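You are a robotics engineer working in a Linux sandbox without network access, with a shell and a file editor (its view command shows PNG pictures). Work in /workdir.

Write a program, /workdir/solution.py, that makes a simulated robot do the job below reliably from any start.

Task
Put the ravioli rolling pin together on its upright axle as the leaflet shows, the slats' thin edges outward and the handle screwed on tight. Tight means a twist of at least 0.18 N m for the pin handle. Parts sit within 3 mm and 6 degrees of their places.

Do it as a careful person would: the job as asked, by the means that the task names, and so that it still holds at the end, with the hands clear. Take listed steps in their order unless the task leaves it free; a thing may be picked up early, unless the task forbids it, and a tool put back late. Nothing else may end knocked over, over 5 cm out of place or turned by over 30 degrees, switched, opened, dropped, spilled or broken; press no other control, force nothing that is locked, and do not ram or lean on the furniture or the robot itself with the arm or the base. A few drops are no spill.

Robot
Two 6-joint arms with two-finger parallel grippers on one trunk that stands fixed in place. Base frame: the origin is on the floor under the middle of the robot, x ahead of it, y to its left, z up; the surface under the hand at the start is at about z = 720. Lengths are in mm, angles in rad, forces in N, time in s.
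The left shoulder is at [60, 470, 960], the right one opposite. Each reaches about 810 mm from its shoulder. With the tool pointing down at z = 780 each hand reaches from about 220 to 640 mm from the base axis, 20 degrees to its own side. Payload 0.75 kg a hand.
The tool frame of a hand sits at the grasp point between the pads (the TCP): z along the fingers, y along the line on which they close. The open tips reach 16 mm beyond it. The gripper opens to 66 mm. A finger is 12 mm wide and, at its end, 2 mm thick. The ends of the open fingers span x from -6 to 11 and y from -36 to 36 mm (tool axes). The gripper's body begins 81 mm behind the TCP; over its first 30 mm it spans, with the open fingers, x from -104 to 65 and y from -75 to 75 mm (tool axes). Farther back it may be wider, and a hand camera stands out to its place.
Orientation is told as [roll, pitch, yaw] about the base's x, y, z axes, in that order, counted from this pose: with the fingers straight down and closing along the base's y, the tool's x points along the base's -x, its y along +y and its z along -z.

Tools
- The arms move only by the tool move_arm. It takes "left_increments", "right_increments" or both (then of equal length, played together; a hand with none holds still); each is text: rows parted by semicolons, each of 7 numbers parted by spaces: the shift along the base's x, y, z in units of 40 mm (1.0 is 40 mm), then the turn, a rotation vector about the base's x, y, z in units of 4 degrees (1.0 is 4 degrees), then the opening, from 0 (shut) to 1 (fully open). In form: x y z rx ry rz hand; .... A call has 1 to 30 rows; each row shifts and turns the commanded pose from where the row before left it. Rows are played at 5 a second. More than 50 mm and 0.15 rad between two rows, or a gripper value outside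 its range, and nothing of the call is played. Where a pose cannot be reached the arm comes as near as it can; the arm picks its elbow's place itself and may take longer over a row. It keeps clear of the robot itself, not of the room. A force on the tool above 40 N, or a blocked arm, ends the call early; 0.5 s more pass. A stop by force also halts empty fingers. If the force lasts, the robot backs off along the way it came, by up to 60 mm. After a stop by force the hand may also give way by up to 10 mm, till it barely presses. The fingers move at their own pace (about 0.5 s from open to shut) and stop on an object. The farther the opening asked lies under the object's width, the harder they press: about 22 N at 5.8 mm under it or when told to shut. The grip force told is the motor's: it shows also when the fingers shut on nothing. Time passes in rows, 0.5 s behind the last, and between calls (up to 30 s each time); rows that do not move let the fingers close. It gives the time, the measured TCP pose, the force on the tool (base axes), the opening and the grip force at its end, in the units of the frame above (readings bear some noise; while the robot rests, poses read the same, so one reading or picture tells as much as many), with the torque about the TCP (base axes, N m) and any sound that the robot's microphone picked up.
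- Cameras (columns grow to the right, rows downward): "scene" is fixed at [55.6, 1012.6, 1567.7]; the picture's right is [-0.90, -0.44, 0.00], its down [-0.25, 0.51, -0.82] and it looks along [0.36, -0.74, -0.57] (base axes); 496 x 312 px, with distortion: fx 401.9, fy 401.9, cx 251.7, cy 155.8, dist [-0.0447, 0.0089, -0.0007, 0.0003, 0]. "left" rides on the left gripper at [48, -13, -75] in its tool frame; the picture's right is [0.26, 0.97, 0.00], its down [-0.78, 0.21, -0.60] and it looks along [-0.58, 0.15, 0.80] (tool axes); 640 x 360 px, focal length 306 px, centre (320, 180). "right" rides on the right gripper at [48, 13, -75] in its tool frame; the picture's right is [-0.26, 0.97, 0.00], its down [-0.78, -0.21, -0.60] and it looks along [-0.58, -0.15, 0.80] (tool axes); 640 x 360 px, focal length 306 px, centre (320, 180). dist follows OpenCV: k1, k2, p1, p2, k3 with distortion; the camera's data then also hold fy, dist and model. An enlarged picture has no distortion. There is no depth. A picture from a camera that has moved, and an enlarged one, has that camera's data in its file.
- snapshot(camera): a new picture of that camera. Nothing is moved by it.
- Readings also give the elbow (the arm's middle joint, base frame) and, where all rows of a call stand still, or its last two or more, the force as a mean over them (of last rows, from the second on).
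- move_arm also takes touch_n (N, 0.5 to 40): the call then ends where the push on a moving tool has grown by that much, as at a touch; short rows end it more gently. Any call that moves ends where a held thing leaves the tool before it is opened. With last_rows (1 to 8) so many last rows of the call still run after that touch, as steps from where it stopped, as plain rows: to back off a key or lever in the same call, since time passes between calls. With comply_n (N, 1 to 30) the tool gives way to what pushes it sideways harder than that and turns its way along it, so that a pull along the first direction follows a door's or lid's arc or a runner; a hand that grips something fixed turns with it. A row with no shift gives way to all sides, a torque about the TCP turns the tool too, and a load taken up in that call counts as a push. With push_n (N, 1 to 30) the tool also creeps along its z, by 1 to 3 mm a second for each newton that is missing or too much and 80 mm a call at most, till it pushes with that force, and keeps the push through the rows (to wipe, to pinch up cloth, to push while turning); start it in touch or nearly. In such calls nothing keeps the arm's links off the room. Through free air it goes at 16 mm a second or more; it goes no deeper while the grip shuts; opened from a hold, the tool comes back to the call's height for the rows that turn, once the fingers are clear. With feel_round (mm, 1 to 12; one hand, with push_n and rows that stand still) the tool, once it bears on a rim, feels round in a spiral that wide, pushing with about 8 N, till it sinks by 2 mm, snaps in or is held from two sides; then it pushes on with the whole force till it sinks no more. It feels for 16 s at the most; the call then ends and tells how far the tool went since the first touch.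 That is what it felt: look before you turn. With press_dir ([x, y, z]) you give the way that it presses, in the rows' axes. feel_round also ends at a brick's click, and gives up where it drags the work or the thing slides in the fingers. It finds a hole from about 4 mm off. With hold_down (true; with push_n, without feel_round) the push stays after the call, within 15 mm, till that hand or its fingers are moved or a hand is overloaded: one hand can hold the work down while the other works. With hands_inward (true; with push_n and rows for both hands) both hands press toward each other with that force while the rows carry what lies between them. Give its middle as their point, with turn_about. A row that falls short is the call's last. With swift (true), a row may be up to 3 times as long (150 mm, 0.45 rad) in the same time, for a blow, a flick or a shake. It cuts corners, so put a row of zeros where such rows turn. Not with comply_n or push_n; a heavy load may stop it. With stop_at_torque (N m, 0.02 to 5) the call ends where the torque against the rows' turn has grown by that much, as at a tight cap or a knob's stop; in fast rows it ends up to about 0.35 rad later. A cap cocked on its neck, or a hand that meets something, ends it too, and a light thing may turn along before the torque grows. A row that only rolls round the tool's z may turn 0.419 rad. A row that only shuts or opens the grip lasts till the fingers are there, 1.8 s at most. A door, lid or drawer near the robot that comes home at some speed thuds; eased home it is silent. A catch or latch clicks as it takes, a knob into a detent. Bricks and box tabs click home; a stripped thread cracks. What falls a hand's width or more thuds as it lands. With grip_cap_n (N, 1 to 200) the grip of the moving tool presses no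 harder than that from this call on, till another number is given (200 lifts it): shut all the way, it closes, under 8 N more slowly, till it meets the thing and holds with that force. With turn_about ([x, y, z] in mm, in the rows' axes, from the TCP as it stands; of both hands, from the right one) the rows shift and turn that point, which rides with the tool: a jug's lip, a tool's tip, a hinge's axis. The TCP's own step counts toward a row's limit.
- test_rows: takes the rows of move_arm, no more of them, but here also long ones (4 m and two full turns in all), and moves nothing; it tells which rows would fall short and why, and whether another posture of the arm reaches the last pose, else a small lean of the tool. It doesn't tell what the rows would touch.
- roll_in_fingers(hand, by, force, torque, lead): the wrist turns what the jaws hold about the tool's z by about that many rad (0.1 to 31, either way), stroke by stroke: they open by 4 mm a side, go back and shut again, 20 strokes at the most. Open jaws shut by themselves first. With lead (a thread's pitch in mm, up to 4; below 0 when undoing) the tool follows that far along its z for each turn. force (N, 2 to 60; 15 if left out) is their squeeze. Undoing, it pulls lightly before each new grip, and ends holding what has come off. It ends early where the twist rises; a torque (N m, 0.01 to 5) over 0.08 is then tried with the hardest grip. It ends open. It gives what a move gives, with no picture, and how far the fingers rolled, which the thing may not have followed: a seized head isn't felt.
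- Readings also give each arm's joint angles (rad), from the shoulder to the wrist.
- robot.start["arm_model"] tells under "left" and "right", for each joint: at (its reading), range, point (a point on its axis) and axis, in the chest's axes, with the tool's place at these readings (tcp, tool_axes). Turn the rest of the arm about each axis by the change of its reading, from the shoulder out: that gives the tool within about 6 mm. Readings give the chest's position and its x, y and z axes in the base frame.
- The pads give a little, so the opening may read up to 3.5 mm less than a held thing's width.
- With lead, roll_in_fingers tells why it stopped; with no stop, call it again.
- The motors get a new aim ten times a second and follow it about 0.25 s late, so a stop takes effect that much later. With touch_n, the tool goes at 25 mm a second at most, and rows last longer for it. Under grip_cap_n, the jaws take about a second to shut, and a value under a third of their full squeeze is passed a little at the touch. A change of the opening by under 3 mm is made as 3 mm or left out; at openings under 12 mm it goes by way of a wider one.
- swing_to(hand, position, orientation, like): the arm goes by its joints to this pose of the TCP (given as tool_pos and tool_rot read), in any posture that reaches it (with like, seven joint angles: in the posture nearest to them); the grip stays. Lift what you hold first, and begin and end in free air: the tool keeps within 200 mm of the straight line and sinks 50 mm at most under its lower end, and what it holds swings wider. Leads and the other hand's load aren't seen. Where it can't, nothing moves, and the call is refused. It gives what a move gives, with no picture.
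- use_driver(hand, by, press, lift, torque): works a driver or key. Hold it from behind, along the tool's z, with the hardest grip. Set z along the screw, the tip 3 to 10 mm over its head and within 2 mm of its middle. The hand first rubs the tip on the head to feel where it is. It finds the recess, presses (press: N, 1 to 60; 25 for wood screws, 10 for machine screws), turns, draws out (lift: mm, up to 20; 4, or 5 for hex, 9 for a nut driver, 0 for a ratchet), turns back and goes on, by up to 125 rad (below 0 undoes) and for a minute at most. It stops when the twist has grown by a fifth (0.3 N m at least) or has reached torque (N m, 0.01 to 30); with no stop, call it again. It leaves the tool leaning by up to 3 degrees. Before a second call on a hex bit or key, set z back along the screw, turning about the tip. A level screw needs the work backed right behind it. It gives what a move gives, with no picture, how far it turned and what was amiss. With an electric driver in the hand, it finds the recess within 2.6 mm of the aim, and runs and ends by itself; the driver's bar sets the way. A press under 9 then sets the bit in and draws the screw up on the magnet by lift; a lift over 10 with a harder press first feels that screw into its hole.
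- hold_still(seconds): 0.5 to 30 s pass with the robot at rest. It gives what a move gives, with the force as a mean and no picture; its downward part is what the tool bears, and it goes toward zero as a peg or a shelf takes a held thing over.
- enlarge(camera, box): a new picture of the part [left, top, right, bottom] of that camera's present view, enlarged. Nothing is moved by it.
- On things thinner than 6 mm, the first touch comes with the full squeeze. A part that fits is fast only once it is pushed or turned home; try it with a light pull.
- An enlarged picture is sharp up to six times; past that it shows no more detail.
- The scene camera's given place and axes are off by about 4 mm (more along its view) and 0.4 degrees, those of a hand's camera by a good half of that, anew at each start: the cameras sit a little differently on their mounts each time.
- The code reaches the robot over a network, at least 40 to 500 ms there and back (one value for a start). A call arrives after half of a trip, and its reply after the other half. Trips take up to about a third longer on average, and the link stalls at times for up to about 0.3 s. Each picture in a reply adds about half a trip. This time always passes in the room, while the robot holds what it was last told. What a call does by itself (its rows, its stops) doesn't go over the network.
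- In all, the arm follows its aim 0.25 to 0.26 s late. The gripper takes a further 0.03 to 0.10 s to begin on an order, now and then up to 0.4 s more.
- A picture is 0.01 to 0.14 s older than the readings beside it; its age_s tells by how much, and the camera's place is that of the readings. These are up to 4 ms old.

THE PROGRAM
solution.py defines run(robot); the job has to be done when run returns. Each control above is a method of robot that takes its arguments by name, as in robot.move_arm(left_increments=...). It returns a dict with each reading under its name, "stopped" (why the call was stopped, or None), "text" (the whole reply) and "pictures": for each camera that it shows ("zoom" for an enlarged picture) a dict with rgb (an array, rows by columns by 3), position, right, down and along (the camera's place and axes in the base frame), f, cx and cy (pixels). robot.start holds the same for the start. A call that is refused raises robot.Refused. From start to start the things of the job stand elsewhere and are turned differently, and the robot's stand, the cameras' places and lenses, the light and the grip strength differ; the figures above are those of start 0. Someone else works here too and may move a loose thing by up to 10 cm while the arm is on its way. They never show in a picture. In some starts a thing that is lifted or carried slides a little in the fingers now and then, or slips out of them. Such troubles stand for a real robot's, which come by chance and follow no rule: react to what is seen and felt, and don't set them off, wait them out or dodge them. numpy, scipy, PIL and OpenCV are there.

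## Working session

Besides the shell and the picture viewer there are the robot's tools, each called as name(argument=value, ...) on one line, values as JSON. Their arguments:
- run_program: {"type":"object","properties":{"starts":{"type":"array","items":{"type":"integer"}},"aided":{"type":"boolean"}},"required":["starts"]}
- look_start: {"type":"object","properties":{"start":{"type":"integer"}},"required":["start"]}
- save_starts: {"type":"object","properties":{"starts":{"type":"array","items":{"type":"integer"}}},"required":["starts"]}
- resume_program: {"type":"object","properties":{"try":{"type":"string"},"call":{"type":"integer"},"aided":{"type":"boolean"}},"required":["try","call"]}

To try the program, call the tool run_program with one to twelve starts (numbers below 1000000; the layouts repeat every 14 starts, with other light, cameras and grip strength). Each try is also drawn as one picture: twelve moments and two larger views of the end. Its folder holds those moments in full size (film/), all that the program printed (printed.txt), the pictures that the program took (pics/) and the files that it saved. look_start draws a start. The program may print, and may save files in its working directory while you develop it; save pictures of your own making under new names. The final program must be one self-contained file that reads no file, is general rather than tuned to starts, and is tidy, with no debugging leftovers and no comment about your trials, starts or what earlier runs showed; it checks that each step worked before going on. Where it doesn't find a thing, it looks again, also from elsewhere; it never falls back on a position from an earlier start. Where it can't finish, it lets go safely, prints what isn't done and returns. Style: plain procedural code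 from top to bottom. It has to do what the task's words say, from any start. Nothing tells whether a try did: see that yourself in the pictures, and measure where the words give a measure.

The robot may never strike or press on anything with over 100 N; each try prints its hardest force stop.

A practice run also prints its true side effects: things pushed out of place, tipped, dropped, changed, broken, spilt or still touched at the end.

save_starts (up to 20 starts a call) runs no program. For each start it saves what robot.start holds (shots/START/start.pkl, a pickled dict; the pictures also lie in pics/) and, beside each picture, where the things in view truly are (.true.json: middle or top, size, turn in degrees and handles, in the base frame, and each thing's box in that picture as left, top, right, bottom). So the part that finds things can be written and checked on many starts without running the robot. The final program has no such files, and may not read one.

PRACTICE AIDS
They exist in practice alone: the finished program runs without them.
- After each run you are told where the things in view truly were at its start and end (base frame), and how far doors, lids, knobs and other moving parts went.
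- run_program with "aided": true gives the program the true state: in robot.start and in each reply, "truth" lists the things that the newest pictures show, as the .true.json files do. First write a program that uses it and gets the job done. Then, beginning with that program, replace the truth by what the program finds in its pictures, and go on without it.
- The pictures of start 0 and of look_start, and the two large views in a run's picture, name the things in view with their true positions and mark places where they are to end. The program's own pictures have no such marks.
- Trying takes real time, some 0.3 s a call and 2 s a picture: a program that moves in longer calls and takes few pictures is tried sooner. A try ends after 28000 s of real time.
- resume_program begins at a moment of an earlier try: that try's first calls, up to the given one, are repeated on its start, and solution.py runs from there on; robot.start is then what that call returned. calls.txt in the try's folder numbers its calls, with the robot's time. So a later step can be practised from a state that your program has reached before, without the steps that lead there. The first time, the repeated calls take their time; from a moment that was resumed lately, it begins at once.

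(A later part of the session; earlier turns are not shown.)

run_program(starts=[1,2,3,4,5,6,7,8,9,10,11,12], aided=true)

```text
start 1: the program ran to its end; ended at 1522 s after 921 calls; force stops 0; side effects: none; picture: runs/027_start1/film.png
truly, at the start (base frame, mm): notched disc middle [391.0, 98.0, 724.0], turned 46.0 degrees; spacer sleeve middle [343.0, 391.0, 740.0], turned -31.0 degrees; notched disc middle [555.0, -200.0, 724.0], turned 17.0 degrees; spacer sleeve middle [337.0, 176.0, 740.0], turned -109.0 degrees; notched disc middle [448.0, -110.0, 724.0], turned 158.0 degrees; spacer sleeve middle [628.0, 177.0, 740.0], turned 146.0 degrees; notched disc middle [289.0, -7.0, 724.0], turned 142.0 degrees; long slat middle [485.0, 195.0, 804.0], turned 179.0 degrees; long slat middle [541.0, 195.0, 804.0], turned 179.0 degrees; long slat middle [484.0, 139.0, 804.0], turned 179.0 degrees; long slat middle [540.0, 139.0, 804.0], turned 179.0 degrees; end collar middle [540.0, 390.0, 724.0], turned -14.0 degrees; pin handle middle [471.0, 291.0, 734.0], turned 139.0 degrees; pin axle middle [535.0, 20.0, 859.0], turned -90.0 degrees; slat holder middle [512.0, 167.0, 747.0], turned -91.0 degrees
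truly, at the end (base frame, mm): notched disc middle [535.0, 20.0, 820.0], turned 0.0 degrees; spacer sleeve middle [535.0, 20.0, 844.0], turned 156.0 degrees; notched disc middle [535.0, 20.0, 916.0], turned 89.0 degrees; spacer sleeve middle [535.0, 20.0, 892.0], turned 79.0 degrees; notched disc middle [535.0, 20.0, 964.0], turned 178.0 degrees; spacer sleeve middle [535.0, 20.0, 940.0], turned 148.0 degrees; notched disc middle [535.0, 20.0, 868.0], turned -180.0 degrees; long slat middle [535.0, 42.0, 892.0], turned 89.0 degrees; long slat middle [513.0, 20.0, 892.0], turned 180.0 degrees; long slat middle [535.0, -2.0, 892.0], turned -90.0 degrees; long slat middle [557.0, 20.0, 892.0], turned -1.0 degrees; end collar middle [535.0, 20.0, 972.0], turned 1.0 degrees; pin handle middle [535.0, 20.0, 1016.0], turned 124.0 degrees
The pin is together; its handle is tight at 0.51 N m.
[917 1515s]   obs r handle placed True share 0.87 274 [-0.5 -0.4 -0.3] [-0.   0.   0.1]
[917 1515s] handle lift [True, True] 0.43 dis[-1,5,0] sle[-1,5,1] dis[-1,5,0] sle[-1,5,0] dis[-1,5,0] sle[-1,6,1] dis[-1,5,0] sla[-1,5,0] sla[-1,5,0] sla[0,5,1] sla[-1,5,1] col[-1,5,-1] han[-1,5,0] axl[-1,5,0] hol[-2,6,-1]
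[921 1522s] cpu 76.98

start 2: the program ran to its end; ended at 1940 s after 1111 calls; force stops 0; side effects: none; picture: runs/027_start2/film.png
truly, at the start (base frame, mm): notched disc middle [365.0, -265.0, 724.0], turned -75.0 degrees; spacer sleeve middle [587.0, 435.0, 740.0], turned -13.0 degrees; notched disc middle [359.0, 43.0, 724.0], turned 146.0 degrees; spacer sleeve middle [357.0, 135.0, 740.0], turned -157.0 degrees; notched disc middle [496.0, -71.0, 724.0], turned 28.0 degrees; spacer sleeve middle [614.0, 169.0, 740.0], turned 51.0 degrees; notched disc middle [627.0, 264.0, 724.0], turned -132.0 degrees; long slat middle [450.0, 300.0, 804.0], turned 165.0 degrees; long slat middle [504.0, 285.0, 804.0], turned 165.0 degrees; long slat middle [435.0, 246.0, 804.0], turned 165.0 degrees; end collar middle [509.0, 409.0, 724.0], turned 148.0 degrees; pin handle middle [368.0, 493.0, 734.0], turned -169.0 degrees; pin axle middle [535.0, 70.0, 859.0], turned -90.0 degrees; slat holder middle [470.0, 265.0, 747.0], turned -105.0 degrees
truly, at the end (base frame, mm): notched disc middle [535.0, 70.0, 964.0], turned 177.0 degrees; notched disc middle [535.0, 70.0, 820.0], turned -91.0 degrees; notched disc middle [535.0, 70.0, 916.0], turned -2.0 degrees; spacer sleeve middle [534.0, 70.0, 940.0], turned 103.0 degrees; notched disc middle [535.0, 70.0, 868.0], turned -91.0 degrees; long slat middle [534.0, 48.0, 892.0], turned -92.0 degrees; long slat middle [512.0, 70.0, 892.0], turned 178.0 degrees; long slat middle [536.0, 92.0, 892.0], turned 88.0 degrees; end collar middle [535.0, 70.0, 972.0], turned 50.0 degrees; pin handle middle [535.0, 70.0, 1016.0], turned 124.0 degrees
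The pin is together; its handle is tight at 0.32 N m.
[1107 1933s]   obs r handle placed True share 0.95 294 [-0.1 -0.1 -0.4] [-0.   0.1 -0.4]
[1107 1933s] handle lift [True, True] 0.97 dis[-3,5,1] sle[-3,5,1] dis[-3,5,1] sle[-3,4,1] dis[-3,5,1] sle[-2,5,1] dis[-3,5,0] sla[-2,5,1] sla[-3,5,1] sla[-4,5,1] col[-3,5,0] han[-4,5,1] axl[-3,5,1] hol[-4,5,0]
[1111 1940s] cpu 92.68

start 3: the program ran to its end; ended at 1505 s after 927 calls; force stops 0; side effects: none; picture: runs/027_start3/film.png
truly, at the start (base frame, mm): notched disc middle [316.0, 22.0, 724.0], turned 140.0 degrees; spacer sleeve middle [468.0, 148.0, 740.0], turned -7.0 degrees; notched disc middle [495.0, -99.0, 724.0], turned 27.0 degrees; spacer sleeve middle [434.0, 199.0, 740.0], turned 72.0 degrees; notched disc middle [385.0, -330.0, 724.0], turned -64.0 degrees; spacer sleeve middle [311.0, 215.0, 740.0], turned 178.0 degrees; notched disc middle [509.0, -194.0, 724.0], turned 99.0 degrees; long slat middle [546.0, 218.0, 804.0], turned 159.0 degrees; long slat middle [599.0, 199.0, 804.0], turned 159.0 degrees; long slat middle [527.0, 166.0, 804.0], turned 159.0 degrees; long slat middle [579.0, 146.0, 804.0], turned 159.0 degrees; end collar middle [498.0, 461.0, 724.0], turned 133.0 degrees; pin handle middle [613.0, 349.0, 734.0], turned -43.0 degrees; pin axle middle [535.0, 20.0, 859.0], turned -90.0 degrees; slat holder middle [563.0, 182.0, 747.0], turned -111.0 degrees
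truly, at the end (base frame, mm): notched disc middle [535.0, 20.0, 820.0], turned 176.0 degrees; spacer sleeve middle [535.0, 20.0, 940.0], turned -89.0 degrees; notched disc middle [535.0, 20.0, 868.0], turned 177.0 degrees; spacer sleeve middle [535.0, 20.0, 844.0], turned 115.0 degrees; notched disc middle [535.0, 20.0, 964.0], turned -95.0 degrees; spacer sleeve middle [535.0, 20.0, 892.0], turned -72.0 degrees; notched disc middle [535.0, 20.0, 916.0], turned -94.0 degrees; long slat middle [513.0, 22.0, 892.0], turned 176.0 degrees; long slat middle [536.0, 42.0, 892.0], turned 86.0 degrees; long slat middle [557.0, 19.0, 892.0], turned -4.0 degrees; long slat middle [534.0, -2.0, 892.0], turned -94.0 degrees; end collar middle [535.0, 20.0, 972.0], turned 78.0 degrees; pin handle middle [535.0, 20.0, 1016.0], turned 107.0 degrees
The pin is together; its handle is tight at 0.28 N m.
[923 1498s]   obs r handle placed True share 0.89 324 [ 0.3  0.1 -0.4] [-0.   0.3 -0.7]
[923 1498s] handle lift [True, True] 1.28 dis[5,3,-1] sle[5,1,1] dis[5,2,0] sle[5,2,0] dis[5,2,0] sle[5,2,0] dis[5,2,0] sla[5,2,0] sla[6,2,0] sla[4,1,0] sla[5,2,0] col[5,1,-1] han[4,1,0] axl[5,3,0] hol[4,3,-1]
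[927 1505s] cpu 86.20

start 4: the program ran to its end; ended at 1550 s after 893 calls; force stops 0; side effects: none; picture: runs/027_start4/film.png
truly, at the start (base frame, mm): notched disc middle [378.0, 134.0, 724.0], turned -108.0 degrees; spacer sleeve middle [455.0, 332.0, 740.0], turned 3.0 degrees; notched disc middle [306.0, -89.0, 724.0], turned 80.0 degrees; spacer sleeve middle [612.0, 372.0, 740.0], turned 21.0 degrees; notched disc middle [533.0, -130.0, 724.0], turned -179.0 degrees; spacer sleeve middle [261.0, 213.0, 740.0], turned 9.0 degrees; notched disc middle [401.0, -200.0, 724.0], turned 162.0 degrees; long slat middle [504.0, 219.0, 804.0], turned -172.0 degrees; long slat middle [559.0, 227.0, 804.0], turned -172.0 degrees; long slat middle [512.0, 164.0, 804.0], turned -172.0 degrees; long slat middle [568.0, 172.0, 804.0], turned -172.0 degrees; end collar middle [411.0, -8.0, 724.0], turned -1.0 degrees; pin handle middle [294.0, 305.0, 734.0], turned -14.0 degrees; pin axle middle [535.0, 20.0, 859.0], turned -90.0 degrees; slat holder middle [536.0, 196.0, 747.0], turned -82.0 degrees
truly, at the end (base frame, mm): notched disc middle [535.0, 20.0, 820.0], turned -180.0 degrees; spacer sleeve middle [535.0, 20.0, 844.0], turned 123.0 degrees; notched disc middle [535.0, 20.0, 868.0], turned 91.0 degrees; spacer sleeve middle [535.0, 20.0, 892.0], turned 31.0 degrees; notched disc middle [535.0, 20.0, 964.0], turned -180.0 degrees; spacer sleeve middle [535.0, 20.0, 940.0], turned -170.0 degrees; notched disc middle [535.0, 20.0, 916.0], turned 1.0 degrees; long slat middle [513.0, 20.0, 892.0], turned -179.0 degrees; long slat middle [557.0, 20.0, 892.0], turned 1.0 degrees; long slat middle [535.0, -2.0, 892.0],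 turned -89.0 degrees; end collar middle [535.0, 20.0, 972.0], turned 70.0 degrees; pin handle middle [535.0, 20.0, 1016.0], turned 130.0 degrees
The pin is together; its handle is tight at 0.24 N m.
[889 1543s]   obs r handle placed True share 0.88 274 [-0.1 -0.2 -0.5] [-0.1  0.2  0.4]
[889 1543s] handle lift [True, True] 0.96 dis[2,0,0] sle[2,-1,1] dis[2,0,0] sle[2,-1,1] dis[2,0,0] sle[2,0,0] dis[2,0,0] sla[3,0,1] sla[2,0,0] sla[2,0,0] sla[3,-1,0] col[2,-1,-1] han[2,0,0] axl[2,0,0] hol[2,0,0]
[893 1550s] cpu 76.64

start 5: the program ran to its end; ended at 1029 s after 705 calls; force stops 1, the hardest at 40 N; side effects: rv slat0 is still touched; picture: runs/027_start5/film.png
truly, at the start (base frame, mm): notched disc middle [309.0, -32.0, 724.0], turned 175.0 degrees; spacer sleeve middle [315.0, 126.0, 740.0], turned 166.0 degrees; notched disc middle [421.0, -16.0, 724.0], turned -26.0 degrees; spacer sleeve middle [631.0, 328.0, 740.0], turned 124.0 degrees; notched disc middle [460.0, -269.0, 724.0], turned -140.0 degrees; spacer sleeve middle [607.0, 415.0, 740.0], turned 1.0 degrees; notched disc middle [451.0, -119.0, 724.0], turned 105.0 degrees; long slat middle [465.0, 189.0, 804.0], turned 170.0 degrees; long slat middle [520.0, 180.0, 804.0], turned 170.0 degrees; long slat middle [455.0, 134.0, 804.0], turned 170.0 degrees; long slat middle [511.0, 124.0, 804.0], turned 170.0 degrees; end collar middle [506.0, 339.0, 724.0], turned 118.0 degrees; pin handle middle [627.0, 148.0, 734.0], turned -40.0 degrees; pin axle middle [535.0, 20.0, 859.0], turned -90.0 degrees; slat holder middle [488.0, 157.0, 747.0], turned -100.0 degrees
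truly, at the end (base frame, mm): notched disc middle [535.0, 20.0, 820.0], turned 7.0 degrees; spacer sleeve middle [535.0, 20.0, 892.0], turned 16.0 degrees; notched disc middle [535.0, 20.0, 868.0], turned 7.0 degrees; spacer sleeve middle [536.0, 20.0, 940.0], turned 128.0 degrees; notched disc middle [535.0, 20.0, 916.0], turned 6.0 degrees; spacer sleeve middle [535.0, 20.0, 844.0], turned 150.0 degrees; notched disc middle [535.0, 20.0, 964.0], turned -174.0 degrees; long slat middle [504.0, 7.0, 1207.0], turned -174.0 degrees; long slat middle [537.0, -2.0, 892.0], turned -84.0 degrees; long slat middle [431.0, 159.0, 804.0], turned 178.0 degrees; long slat middle [487.0, 156.0, 804.0], turned 180.0 degrees; end collar middle [506.0, 339.0, 724.0], turned 118.0 degrees; pin handle middle [627.0, 148.0, 734.0], turned -40.0 degrees; pin axle middle [535.0, 20.0, 859.0], turned 6.0 degrees; slat holder middle [461.0, 185.0, 747.0], turned -93.0 degrees
Not done: slat, slat, slat, collar, handle, tightening the handle, because no free way for the left arm.
The hands are not clear: the left arm can't reach.
[704 1027s] TROUBLE the left arm can't reach
[705 1028s] TROUBLE the left arm can't reach
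[705 1028s] cpu 94.66

start 6: the program ran to its end; ended at 1155 s after 895 calls; force stops 0; side effects: rv block tipped; picture: runs/027_start6/film.png
truly, at the start (base frame, mm): notched disc middle [316.0, -98.0, 724.0], turned 18.0 degrees; spacer sleeve middle [605.0, 344.0, 740.0], turned 46.0 degrees; notched disc middle [402.0, -17.0, 724.0], turned -179.0 degrees; spacer sleeve middle [609.0, 190.0, 740.0], turned 19.0 degrees; notched disc middle [688.0, -168.0, 724.0], turned -77.0 degrees; spacer sleeve middle [365.0, 204.0, 740.0], turned -105.0 degrees; notched disc middle [527.0, -130.0, 724.0], turned -49.0 degrees; long slat middle [453.0, 168.0, 804.0], turned -171.0 degrees; long slat middle [508.0, 176.0, 804.0], turned -171.0 degrees; long slat middle [461.0, 113.0, 804.0], turned -171.0 degrees; long slat middle [517.0, 121.0, 804.0], turned -171.0 degrees; end collar middle [624.0, 85.0, 724.0], turned -88.0 degrees; pin handle middle [322.0, 103.0, 734.0], turned 95.0 degrees; pin axle middle [535.0, 20.0, 859.0], turned -90.0 degrees; slat holder middle [485.0, 144.0, 747.0], turned -81.0 degrees
truly, at the end (base frame, mm): notched disc middle [535.0, 20.0, 964.0], turned 90.0 degrees; spacer sleeve middle [535.0, 20.0, 892.0], turned 8.0 degrees; notched disc middle [535.0, 20.0, 820.0], turned -180.0 degrees; spacer sleeve middle [535.0, 20.0, 940.0], turned 63.0 degrees; notched disc middle [535.0, 20.0, 916.0], turned -90.0 degrees; spacer sleeve middle [535.0, 20.0, 844.0], turned 15.0 degrees; notched disc middle [535.0, 20.0, 868.0], turned -90.0 degrees; long slat middle [610.0, 292.0, 740.0], turned -108.0 degrees; long slat middle [458.0, 104.0, 724.0], turned -13.0 degrees; long slat middle [600.0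, 295.0, 795.0], turned -108.0 degrees; long slat middle [628.0, 344.0, 796.0], turned -108.0 degrees; end collar middle [624.0, 85.0, 724.0], turned -88.0 degrees; pin handle middle [322.0, 103.0, 734.0], turned 95.0 degrees
Not done: slat, slat, slat, slat, collar, handle, tightening the handle, because no slat is to be found.
[850 1105s] TROUBLE no slat is to be found
[894 1154s] TROUBLE no slat is to be found
[895 1155s] cpu 121.01

start 7: the program ran to its end; ended at 1135 s after 779 calls; force stops 0; side effects: none; picture: runs/027_start7/film.png
truly, at the start (base frame, mm): notched disc middle [600.0, -309.0, 724.0], turned -70.0 degrees; spacer sleeve middle [560.0, 552.0, 740.0], turned 6.0 degrees; notched disc middle [343.0, 64.0, 724.0], turned -105.0 degrees; spacer sleeve middle [562.0, 383.0, 740.0], turned -161.0 degrees; notched disc middle [345.0, -59.0, 724.0], turned 104.0 degrees; spacer sleeve middle [526.0, 444.0, 740.0], turned 144.0 degrees; notched disc middle [427.0, -175.0, 724.0], turned 45.0 degrees; long slat middle [555.0, 305.0, 804.0], turned 159.0 degrees; long slat middle [607.0, 284.0, 804.0], turned 159.0 degrees; long slat middle [535.0, 252.0, 804.0], turned 159.0 degrees; long slat middle [587.0, 232.0, 804.0], turned 159.0 degrees; end collar middle [300.0, 213.0, 724.0], turned -143.0 degrees; pin handle middle [420.0, 191.0, 734.0], turned -155.0 degrees; pin axle middle [535.0, 70.0, 859.0], turned -90.0 degrees
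truly, at the end (base frame, mm): notched disc middle [535.0, 70.0, 964.0], turned -175.0 degrees; spacer sleeve middle [535.0, 70.0, 940.0], turned 139.0 degrees; notched disc middle [535.0, 70.0, 820.0], turned -86.0 degrees; spacer sleeve middle [535.0, 70.0, 844.0], turned -172.0 degrees; notched disc middle [535.0, 70.0, 916.0], turned 95.0 degrees; long slat middle [537.0, 48.0, 892.0], turned -86.0 degrees; long slat middle [533.0, 92.0, 892.0], turned 95.0 degrees; long slat middle [557.0, 72.0, 892.0], turned 4.0 degrees; long slat middle [513.0, 69.0, 892.0], turned -176.0 degrees; end collar middle [300.0, 213.0, 724.0], turned -143.0 degrees; pin handle middle [420.0, 191.0, 734.0], turned -155.0 degrees
Not done: collar, handle, tightening the handle, because no free way for the right arm.
[774 1109s] TROUBLE no free way for the right arm
[774 1109s] TROUBLE no free way for the right arm
[779 1135s] cpu 93.64

start 8: the program ran to its end; ended at 1531 s after 958 calls; force stops 0; side effects: none; picture: runs/027_start8/film.png
truly, at the start (base frame, mm): notched disc middle [363.0, -234.0, 724.0], turned 46.0 degrees; spacer sleeve middle [438.0, 105.0, 740.0], turned -133.0 degrees; notched disc middle [481.0, -100.0, 724.0], turned -96.0 degrees; spacer sleeve middle [389.0, 322.0, 740.0], turned 76.0 degrees; notched disc middle [614.0, -311.0, 724.0], turned 171.0 degrees; spacer sleeve middle [501.0, 305.0, 740.0], turned -69.0 degrees; notched disc middle [628.0, -96.0, 724.0], turned -81.0 degrees; long slat middle [466.0, 224.0, 804.0], turned 180.0 degrees; long slat middle [522.0, 224.0, 804.0], turned 180.0 degrees; long slat middle [466.0, 168.0, 804.0], turned 180.0 degrees; long slat middle [522.0, 168.0, 804.0],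 turned 180.0 degrees; end collar middle [628.0, 107.0, 724.0], turned -32.0 degrees; pin handle middle [470.0, 477.0, 734.0], turned -60.0 degrees; pin axle middle [535.0, 20.0, 859.0], turned -90.0 degrees; slat holder middle [494.0, 196.0, 747.0], turned -90.0 degrees
truly, at the end (base frame, mm): notched disc middle [535.0, 19.0, 916.0], turned 0.0 degrees; spacer sleeve middle [535.0, 20.0, 940.0], turned 150.0 degrees; notched disc middle [535.0, 20.0, 820.0], turned 0.0 degrees; spacer sleeve middle [535.0, 19.0, 892.0], turned -135.0 degrees; notched disc middle [535.0, 20.0, 868.0], turned -90.0 degrees; spacer sleeve middle [535.0, 20.0, 844.0], turned 23.0 degrees; notched disc middle [535.0, 20.0, 964.0], turned -91.0 degrees; long slat middle [513.0, 20.0, 892.0], turned 180.0 degrees; long slat middle [535.0, 42.0, 892.0], turned 90.0 degrees; long slat middle [535.0, -2.0, 892.0], turned -90.0 degrees; long slat middle [558.0, 20.0, 892.0], turned 0.0 degrees; end collar middle [535.0, 19.0, 972.0], turned -72.0 degrees; pin handle middle [535.0, 19.0, 1016.0], turned 127.0 degrees
The pin is together; its handle is tight at 0.26 N m.
[954 1524s]   obs r handle placed True share 0.96 269 [-0.5  0.2  0.2] [ 0.1 -0.1  0.6]
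[954 1524s] handle lift [True, True] 0.77 dis[5,-6,0] sle[5,-7,1] dis[5,-7,0] sle[5,-5,1] dis[5,-7,0] sle[5,-7,0] dis[5,-7,0] sla[5,-6,0] sla[5,-6,0] sla[5,-6,0] sla[4,-7,0] col[5,-5,-1] han[5,-5,0] axl[4,-7,0] hol[6,-4,-1]
[958 1531s] cpu 81.69

start 9: the program ran to its end; ended at 1584 s after 1002 calls; force stops 0; side effects: none; picture: runs/027_start9/film.png
truly, at the start (base frame, mm): notched disc middle [374.0, -36.0, 724.0], turned 179.0 degrees; spacer sleeve middle [384.0, 118.0, 740.0], turned -138.0 degrees; notched disc middle [524.0, -314.0, 724.0], turned -144.0 degrees; spacer sleeve middle [527.0, 366.0, 740.0], turned 164.0 degrees; notched disc middle [365.0, -207.0, 724.0], turned -65.0 degrees; spacer sleeve middle [645.0, 355.0, 740.0], turned 0.0 degrees; notched disc middle [578.0, -125.0, 724.0], turned -97.0 degrees; long slat middle [522.0, 206.0, 804.0], turned 143.0 degrees; long slat middle [566.0, 172.0, 804.0], turned 143.0 degrees; long slat middle [488.0, 161.0, 804.0], turned 143.0 degrees; long slat middle [533.0, 127.0, 804.0], turned 143.0 degrees; end collar middle [392.0, 285.0, 724.0], turned -15.0 degrees; pin handle middle [548.0, 281.0, 734.0], turned 174.0 degrees; pin axle middle [535.0, 20.0, 859.0], turned -90.0 degrees; slat holder middle [527.0, 167.0, 747.0], turned -127.0 degrees
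truly, at the end (base frame, mm): notched disc middle [535.0, 20.0, 820.0], turned -179.0 degrees; notched disc middle [535.0, 20.0, 868.0], turned -179.0 degrees; spacer sleeve middle [535.0, 20.0, 844.0], turned -104.0 degrees; notched disc middle [535.0, 20.0, 916.0], turned -89.0 degrees; spacer sleeve middle [535.0, 20.0, 940.0], turned -90.0 degrees; notched disc middle [535.0, 20.0, 964.0], turned -90.0 degrees; long slat middle [513.0, 20.0, 892.0], turned -180.0 degrees; long slat middle [558.0, 20.0, 892.0], turned 1.0 degrees; long slat middle [536.0, -2.0, 892.0], turned -90.0 degrees; end collar middle [535.0, 20.0, 972.0], turned -22.0 degrees; pin handle middle [535.0, 20.0, 1016.0], turned 130.0 degrees
The pin is together; its handle is tight at 0.34 N m.
[998 1577s]   obs r handle placed True share 0.98 211 [0.  0.2 0. ] [0.  0.1 0.1]
[998 1577s] handle lift [True, True] 0.61 dis[-3,1,0] sle[-3,1,0] dis[-2,1,0] sle[-2,2,0] dis[-2,1,0] sle[-2,1,0] dis[-2,1,0] sla[-3,1,1] sla[-3,2,0] sla[-3,1,-1] sla[-3,1,0] col[-2,1,-1] han[-2,1,0] axl[-3,2,0] hol[-3,3,-1]
[1002 1584s] cpu 82.80

start 10: the program ran to its end; ended at 1424 s after 1101 calls; force stops 0; side effects: none; picture: runs/027_start10/film.png
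truly, at the start (base frame, mm): notched disc middle [424.0, -239.0, 724.0], turned -176.0 degrees; spacer sleeve middle [475.0, 341.0, 740.0], turned 27.0 degrees; notched disc middle [634.0, -252.0, 724.0], turned -37.0 degrees; spacer sleeve middle [386.0, 254.0, 740.0], turned -43.0 degrees; notched disc middle [349.0, -58.0, 724.0], turned -156.0 degrees; spacer sleeve middle [617.0, 459.0, 740.0], turned 77.0 degrees; notched disc middle [358.0, 47.0, 724.0], turned 30.0 degrees; long slat middle [482.0, 230.0, 804.0], turned 177.0 degrees; long slat middle [537.0, 228.0, 804.0], turned 177.0 degrees; long slat middle [479.0, 174.0, 804.0], turned 177.0 degrees; long slat middle [535.0, 172.0, 804.0], turned 177.0 degrees; end collar middle [634.0, 134.0, 724.0], turned 116.0 degrees; pin handle middle [561.0, 368.0, 734.0], turned -153.0 degrees; slat holder middle [508.0, 201.0, 747.0], turned -93.0 degrees; pin axle middle [535.0, 20.0, 859.0], turned -90.0 degrees
truly, at the end (base frame, mm): notched disc middle [535.0, 20.0, 916.0], turned 8.0 degrees; spacer sleeve middle [535.0, 20.0, 844.0], turned -23.0 degrees; notched disc middle [535.0, 20.0, 964.0], turned 98.0 degrees; spacer sleeve middle [535.0, 20.0, 892.0], turned -118.0 degrees; notched disc middle [535.0, 20.0, 820.0], turned 98.0 degrees; spacer sleeve middle [535.0, 20.0, 940.0], turned 153.0 degrees; notched disc middle [535.0, 20.0, 868.0], turned 7.0 degrees; long slat middle [461.0, 232.0, 804.0], turned 153.0 degrees; long slat middle [510.0, 206.0, 804.0], turned 163.0 degrees; long slat middle [557.0, 23.0, 892.0], turned 7.0 degrees; long slat middle [538.0, -2.0, 892.0], turned -82.0 degrees; end collar middle [634.0, 139.0, 724.0], turned 121.0 degrees; pin handle middle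 [561.0, 368.0, 734.0], turned -153.0 degrees
Not done: slat, slat, collar, handle, tightening the handle, because no slat is to be found.
[1058 1377s] TROUBLE no slat is to be found
[1100 1422s] TROUBLE no slat is to be found
[1101 1424s] cpu 128.24

start 11: the program ran to its end; ended at 1230 s after 779 calls; force stops 0; side effects: none; picture: runs/027_start11/film.png
truly, at the start (base frame, mm): notched disc middle [392.0, -107.0, 724.0], turned -36.0 degrees; spacer sleeve middle [670.0, 127.0, 740.0], turned 22.0 degrees; notched disc middle [580.0, -34.0, 724.0], turned 29.0 degrees; spacer sleeve middle [481.0, 493.0, 740.0], turned -98.0 degrees; notched disc middle [399.0, 85.0, 724.0], turned -165.0 degrees; spacer sleeve middle [412.0, 219.0, 740.0], turned -86.0 degrees; notched disc middle [234.0, -153.0, 724.0], turned -26.0 degrees; long slat middle [477.0, 258.0, 804.0], turned 180.0 degrees; long slat middle [533.0, 258.0, 804.0], turned 180.0 degrees; long slat middle [477.0, 202.0, 804.0], turned 180.0 degrees; long slat middle [533.0, 202.0, 804.0], turned 180.0 degrees; end collar middle [631.0, 376.0, 724.0], turned -34.0 degrees; pin handle middle [621.0, 246.0, 734.0], turned 28.0 degrees; pin axle middle [535.0, 70.0, 859.0], turned -90.0 degrees; slat holder middle [505.0, 230.0, 747.0], turned -90.0 degrees
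truly, at the end (base frame, mm): notched disc middle [535.0, 70.0, 868.0], turned -87.0 degrees; spacer sleeve middle [535.0, 70.0, 940.0], turned -41.0 degrees; notched disc middle [535.0, 70.0, 964.0], turned 94.0 degrees; spacer sleeve middle [535.0, 70.0, 844.0], turned -80.0 degrees; notched disc middle [535.0, 70.0, 820.0], turned 93.0 degrees; spacer sleeve middle [535.0, 70.0, 892.0], turned 51.0 degrees; notched disc middle [535.0, 70.0, 916.0], turned 94.0 degrees; long slat middle [557.0, 71.0, 892.0], turned 3.0 degrees; long slat middle [513.0, 69.0, 892.0], turned -177.0 degrees; long slat middle [534.0, 92.0, 892.0], turned 94.0 degrees; long slat middle [536.0, 48.0, 892.0], turned -87.0 degrees; end collar middle [631.0, 376.0, 724.0], turned -34.0 degrees; pin handle middle [621.0, 246.0, 734.0], turned 28.0 degrees
Not done: slat, collar, handle, tightening the handle, because no hand can reach the slat.
[779 1230s] direct slat 0.00 [513.4  64.5 897.1]
[779 1230s] TROUBLE no hand can reach the slat
[779 1230s] cpu 86.33

start 12: the program ran to its end; ended at 1552 s after 993 calls; force stops 0; side effects: none; picture: runs/027_start12/film.png
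truly, at the start (base frame, mm): notched disc middle [348.0, 49.0, 724.0], turned 86.0 degrees; spacer sleeve middle [657.0, 283.0, 740.0], turned 78.0 degrees; notched disc middle [318.0, -147.0, 724.0], turned 62.0 degrees; spacer sleeve middle [645.0, 128.0, 740.0], turned 126.0 degrees; notched disc middle [556.0, -278.0, 724.0], turned -169.0 degrees; spacer sleeve middle [405.0, 300.0, 740.0], turned 12.0 degrees; notched disc middle [575.0, -115.0, 724.0], turned 100.0 degrees; long slat middle [489.0, 190.0, 804.0], turned -146.0 degrees; long slat middle [535.0, 221.0, 804.0], turned -146.0 degrees; long slat middle [520.0, 143.0, 804.0], turned -146.0 degrees; long slat middle [566.0, 174.0, 804.0], turned -146.0 degrees; end collar middle [561.0, 361.0, 724.0], turned 66.0 degrees; pin handle middle [292.0, 197.0, 734.0], turned 75.0 degrees; pin axle middle [535.0, 20.0, 859.0], turned -90.0 degrees; slat holder middle [527.0, 182.0, 747.0], turned -56.0 degrees
truly, at the end (base frame, mm): notched disc middle [535.0, 20.0, 820.0], turned 178.0 degrees; spacer sleeve middle [535.0, 20.0, 892.0], turned 116.0 degrees; notched disc middle [535.0, 20.0, 868.0], turned 88.0 degrees; spacer sleeve middle [535.0, 20.0, 940.0], turned 94.0 degrees; notched disc middle [535.0, 20.0, 916.0], turned -2.0 degrees; spacer sleeve middle [535.0, 21.0, 844.0], turned 158.0 degrees; notched disc middle [535.0, 20.0, 964.0], turned -2.0 degrees; long slat middle [558.0, 19.0, 892.0], turned -2.0 degrees; long slat middle [512.0, 21.0, 892.0], turned 178.0 degrees; long slat middle [536.0, 42.0, 892.0], turned 88.0 degrees; long slat middle [534.0, -2.0, 892.0], turned -92.0 degrees; end collar middle [535.0, 20.0, 972.0], turned 76.0 degrees; pin handle middle [535.0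, 20.0, 1016.0], turned 30.0 degrees
The pin is together; its handle is tight at 0.21 N m.
[987 1542s]   obs r handle placed True share 0.89 277 [ 0.3 -0.4 -0.2] [-0.2  0.1  0.1]
[987 1542s] handle lift [True, True] 1.18 dis[0,1,0] sle[1,1,0] dis[0,1,0] sle[1,1,0] dis[0,1,0] sle[1,1,0] dis[1,1,0] sla[0,2,1] sla[1,1,0] sla[0,1,0] sla[1,0,0] col[1,1,-1] han[1,1,1] axl[0,1,0] hol[-1,2,0]
[993 1552s] cpu 91.71
```

```bash
cd /workdir; for s in 1 2 3 4 5 6 7 8 9 10 11 12; do echo "== $s"; grep -n 'TROUBLE\|STOPPED\|REFUSED\|TEXT\|dragged\|search_axle' runs/027_start$s/say.txt | cut -c1-170 | awk '{k=$0; sub(/^[0-9]+:\[[0-9]+ [0-9]+s\]/,"",k); if(k!=p) print; p=k}' | head -20; done
```

```text
== 1
68:[170 253s] TROUBLE the sleeve is not where it was
141:[316 467s] dragged [-31.8  20.9   0. ] [-24.3  22.7   9.1] 0 dis[0,6,0] sle[0,6,1] dis[-1,6,0] sle[0,6,1] dis[0,5,0] sle[-1,7,0] dis[-1,6,0] sla[-2,5,-1] sla[-1,6,0] 
340:[820 1215s] TROUBLE at the axle the right camera can't get a view
341:[820 1215s] TROUBLE the right camera can't get a view
== 2
175:[380 563s] REFUSED swing_to it found no way there; nothing moved
198:[420 626s] TROUBLE at the axle the slat is not to be seen in the fingers
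199:[420 626s] TROUBLE the slat is not to be seen in the fingers
272:[557 863s] TROUBLE at the axle the slat won't go into its notch
273:[557 863s] TROUBLE the slat won't go into its notch
445:[963 1482s] TROUBLE at the axle the right camera can't get a view
446:[963 1482s] TROUBLE the right camera can't get a view
508:[1059 1834s] TROUBLE the handle does not get down and tight
== 3
107:[261 384s] TROUBLE the disc is not where it was
206:[417 601s] dragged [-33.1  18.7   0. ] [-25.4  16.2   9.2] 0 dis[4,2,0] sle[4,2,2] dis[4,1,0] sle[4,1,1] dis[4,2,1] sle[4,1,1] dis[4,2,1] sla[3,0,-1] sla[5,0,-1] sla[
266:[602 885s] TROUBLE the slat is not where it was
316:[648 939s] REFUSED swing_to it found no way there; nothing moved
387:[825 1209s] TROUBLE at the axle the right camera can't get a view
388:[825 1209s] TROUBLE the right camera can't get a view
393:[831 1216s] TROUBLE at the axle the right camera can't get a view
394:[831 1216s] TROUBLE the right camera can't get a view
396:[834 1220s] TROUBLE no free spot for the handle
400:[840 1227s] TROUBLE at the axle the right camera can't get a view
401:[840 1227s] TROUBLE the right camera can't get a view
404:[843 1230s] TROUBLE no free spot for the handle
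== 4
139:[324 500s] TROUBLE the disc is not where it was
248:[558 862s] REFUSED swing_to it found no way there; nothing moved
== 5
5:[43 64s] TROUBLE the cameras don't agree on the axle
107:[285 417s] TROUBLE the disc is not where it was
202:[457 657s] dragged [-30.9  22.1   0. ] [-24.6  23.3   3.9] 1 dis[6,6,0] sle[5,6,1] dis[6,6,1] sle[5,6,1] dis[5,6,0] sle[6,6,1] dis[5,6,1] sla[3,5,0] sla[5,4,0] sla[-1
243:[561 808s] REFUSED swing_to it found no way there; nothing moved
296:[625 922s] TROUBLE at the axle the slat is not to be seen in the fingers
297:[625 922s] TROUBLE the slat is not to be seen in the fingers
304:[635 934s] TROUBLE at the axle the slat is not to be seen in the fingers
305:[635 934s] TROUBLE the slat is not to be seen in the fingers
317:[648 950s] TROUBLE at the axle the slat is not to be seen in the fingers
318:[648 950s] TROUBLE the slat is not to be seen in the fingers
329:[661 966s] TROUBLE at the axle the slat is not to be seen in the fingers
330:[661 966s] TROUBLE the slat is not to be seen in the fingers
336:[673 985s] STOPPED move_arm stopped in row 10 (left hand): the force on the tool passed its limit at 40 N (the readings are from after the stop); the commanded pose i
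337:[673 985s] TROUBLE the left arm was stopped: stopped in row 10 (left hand): the force on the tool passed its limit at 40 N (the readings are from after the stop); the
344:[691 1008s] TROUBLE at the axle the slat is not to be seen in the fingers
345:[691 1008s] TROUBLE the slat is not to be seen in the fingers
349:[694 1012s] TROUBLE no free way for the left arm
353:[695 1012s] TROUBLE the slat is not to be seen in the fingers
358:[699 1022s] TROUBLE the left arm can't reach
== 6
4:[37 54s] TROUBLE the cameras don't agree on the axle
172:[428 580s] TROUBLE the disc is not where it was
202:[504 687s] dragged [-30.   23.3   0. ] [-20.1  18.2   8.9] 0 dis[0,-5,0] sle[0,-5,1] dis[0,-4,0] sle[0,-5,0] dis[0,-5,0] sle[0,-5,1] dis[0,-4,0] sla[1,-4,0] sla[1,-5,
217:[534 728s] TROUBLE at the axle the slat is not to be seen in the fingers
218:[534 728s] TROUBLE the slat is not to be seen in the fingers
248:[579 796s] TROUBLE the slat is not on the axle
264:[599 828s] TROUBLE the slat is not where it was
266:[673 909s] TROUBLE no slat is to be found
== 7
194:[408 567s] dragged [-35.9 -12.5   0. ] [-26.9  -6.6   9.2] 0 dis[-8,9,1] sle[-8,9,1] dis[-7,10,1] sle[-6,9,1] dis[-7,10,1] sle[-7,9,1] dis[-7,10,1] sla[-12,9,-1] sla[
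242:[544 765s] REFUSED swing_to it found no way there; nothing moved
340:[774 1109s] TROUBLE no free way for the right arm
== 8
213:[445 627s] dragged [-32.1  20.4   0. ] [-25.9  23.    8.8] 0 dis[3,-7,0] sle[3,-6,1] dis[3,-6,0] sle[4,-7,1] dis[3,-6,0] sle[4,-7,1] dis[3,-7,0] sla[6,-5,-1] sla[7,-5
227:[475 668s] REFUSED swing_to it found no way there; nothing moved
391:[869 1242s] TROUBLE at the axle the right camera can't get a view
392:[869 1242s] TROUBLE the right camera can't get a view
== 9
196:[427 595s] dragged [ 0.   0.  21.7] [-2.7 -2.9  9.5] 0 dis[-3,3,1] sle[-2,3,1] dis[-3,3,0] sle[-2,3,1] dis[-2,3,0] sle[-3,3,2] dis[-2,3,1] sla[-3,0,-1] sla[0,2,-1] sl
243:[548 774s] dragged [ 2.7  2.9 12.2] [ 0.1 -6.7 12.8] 0 dis[-3,3,0] sle[-3,3,1] dis[-3,3,0] sle[-3,3,1] dis[-3,3,0] sle[-3,3,1] dis[-3,4,0] sla[-3,3,1] sla[-4,4,-1] sl
292:[679 971s] dragged [-0.1  6.7  8.8] [-1.6 -6.9 13.8] 0 dis[-3,3,0] sle[-3,3,0] dis[-2,3,-1] sle[-2,3,0] dis[-2,3,0] sle[-2,3,1] dis[-2,3,0] sla[-2,3,0] sla[-5,3,-1] s
386:[913 1313s] REFUSED swing_to it found no way there; nothing moved
== 10
15:[61 87s] STOPPED swing_to stopped (left hand): the held thing left the tool; the commanded pose is now the measured one
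16:[61 87s] TROUBLE at the axle the disc slipped out of the fingers
17:[68 96s] TROUBLE the disc is not on the axle
156:[401 564s] STOPPED swing_to stopped (left hand): the held thing left the tool; the commanded pose is now the measured one
157:[401 564s] TROUBLE at the axle the disc slipped out of the fingers
159:[407 571s] TROUBLE the disc is not on the axle
210:[445 620s] dragged [-37.5  -5.9 -21.7] [-32.3  -3.1 -21. ] 0 dis[-9,3,0] sle[-8,3,1] dis[-9,3,0] sle[-9,2,1] dis[-9,3,0] sle[-9,3,0] dis[-9,3,0] sla[-33,-49,-1] sla[-
299:[756 1043s] TROUBLE no slat is to be found
== 11
139:[278 439s] dragged [-33.4  18.2   0. ] [-25.6  12.3   9.3] 0 dis[1,-4,1] sle[2,-6,0] dis[1,-6,0] sle[1,-5,1] dis[1,-5,0] sle[1,-5,1] dis[1,-5,1] sla[0,-6,0] sla[1,-6,
198:[413 638s] TROUBLE at the axle no free way for the right arm
199:[413 638s] TROUBLE no free way for the right arm
201:[417 646s] TROUBLE at the axle no free way for the right arm
202:[417 646s] TROUBLE no free way for the right arm
312:[712 1122s] TROUBLE the slat is not where it was
332:[778 1227s] search_axle slat 4.34 [np.float64(0.84), np.float64(0.86), np.float64(0.81), np.float64(0.76), np.float64(0.78), np.float64(0.69), np.float64(0.69), np.fl
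333:[778 1227s] TROUBLE the slat hangs over its place
335:[779 1230s] TROUBLE no hand can reach the slat
== 12
141:[286 391s] dragged [-32.4  19.9   0. ] [-24.1  16.2   9.3] 0 dis[0,1,0] sle[0,1,1] dis[0,1,1] sle[0,1,0] dis[-1,0,1] sle[0,1,1] dis[0,0,0] sla[-1,0,-1] sla[0,0,-1] sl
191:[416 558s] STOPPED swing_to stopped (left hand): the held thing left the tool; the commanded pose is now the measured one
192:[416 558s] TROUBLE at the axle the disc slipped out of the fingers
193:[424 567s] TROUBLE the disc is not on the axle
358:[840 1161s] STOPPED move_arm stopped in row 6 (left hand): the held thing left the tool; the commanded pose is now the measured one
359:[840 1161s] TROUBLE the handle slipped out of the fingers
370:[875 1207s] REFUSED swing_to it found no way there; nothing moved
412:[942 1450s] STOPPED move_arm stopped in row 21 (left hand): the held thing left the tool; the commanded pose is now the measured one
413:[942 1450s] TROUBLE the left arm was stopped: stopped in row 21 (left hand): the held thing left the tool; the commanded pose is now the measured one
```

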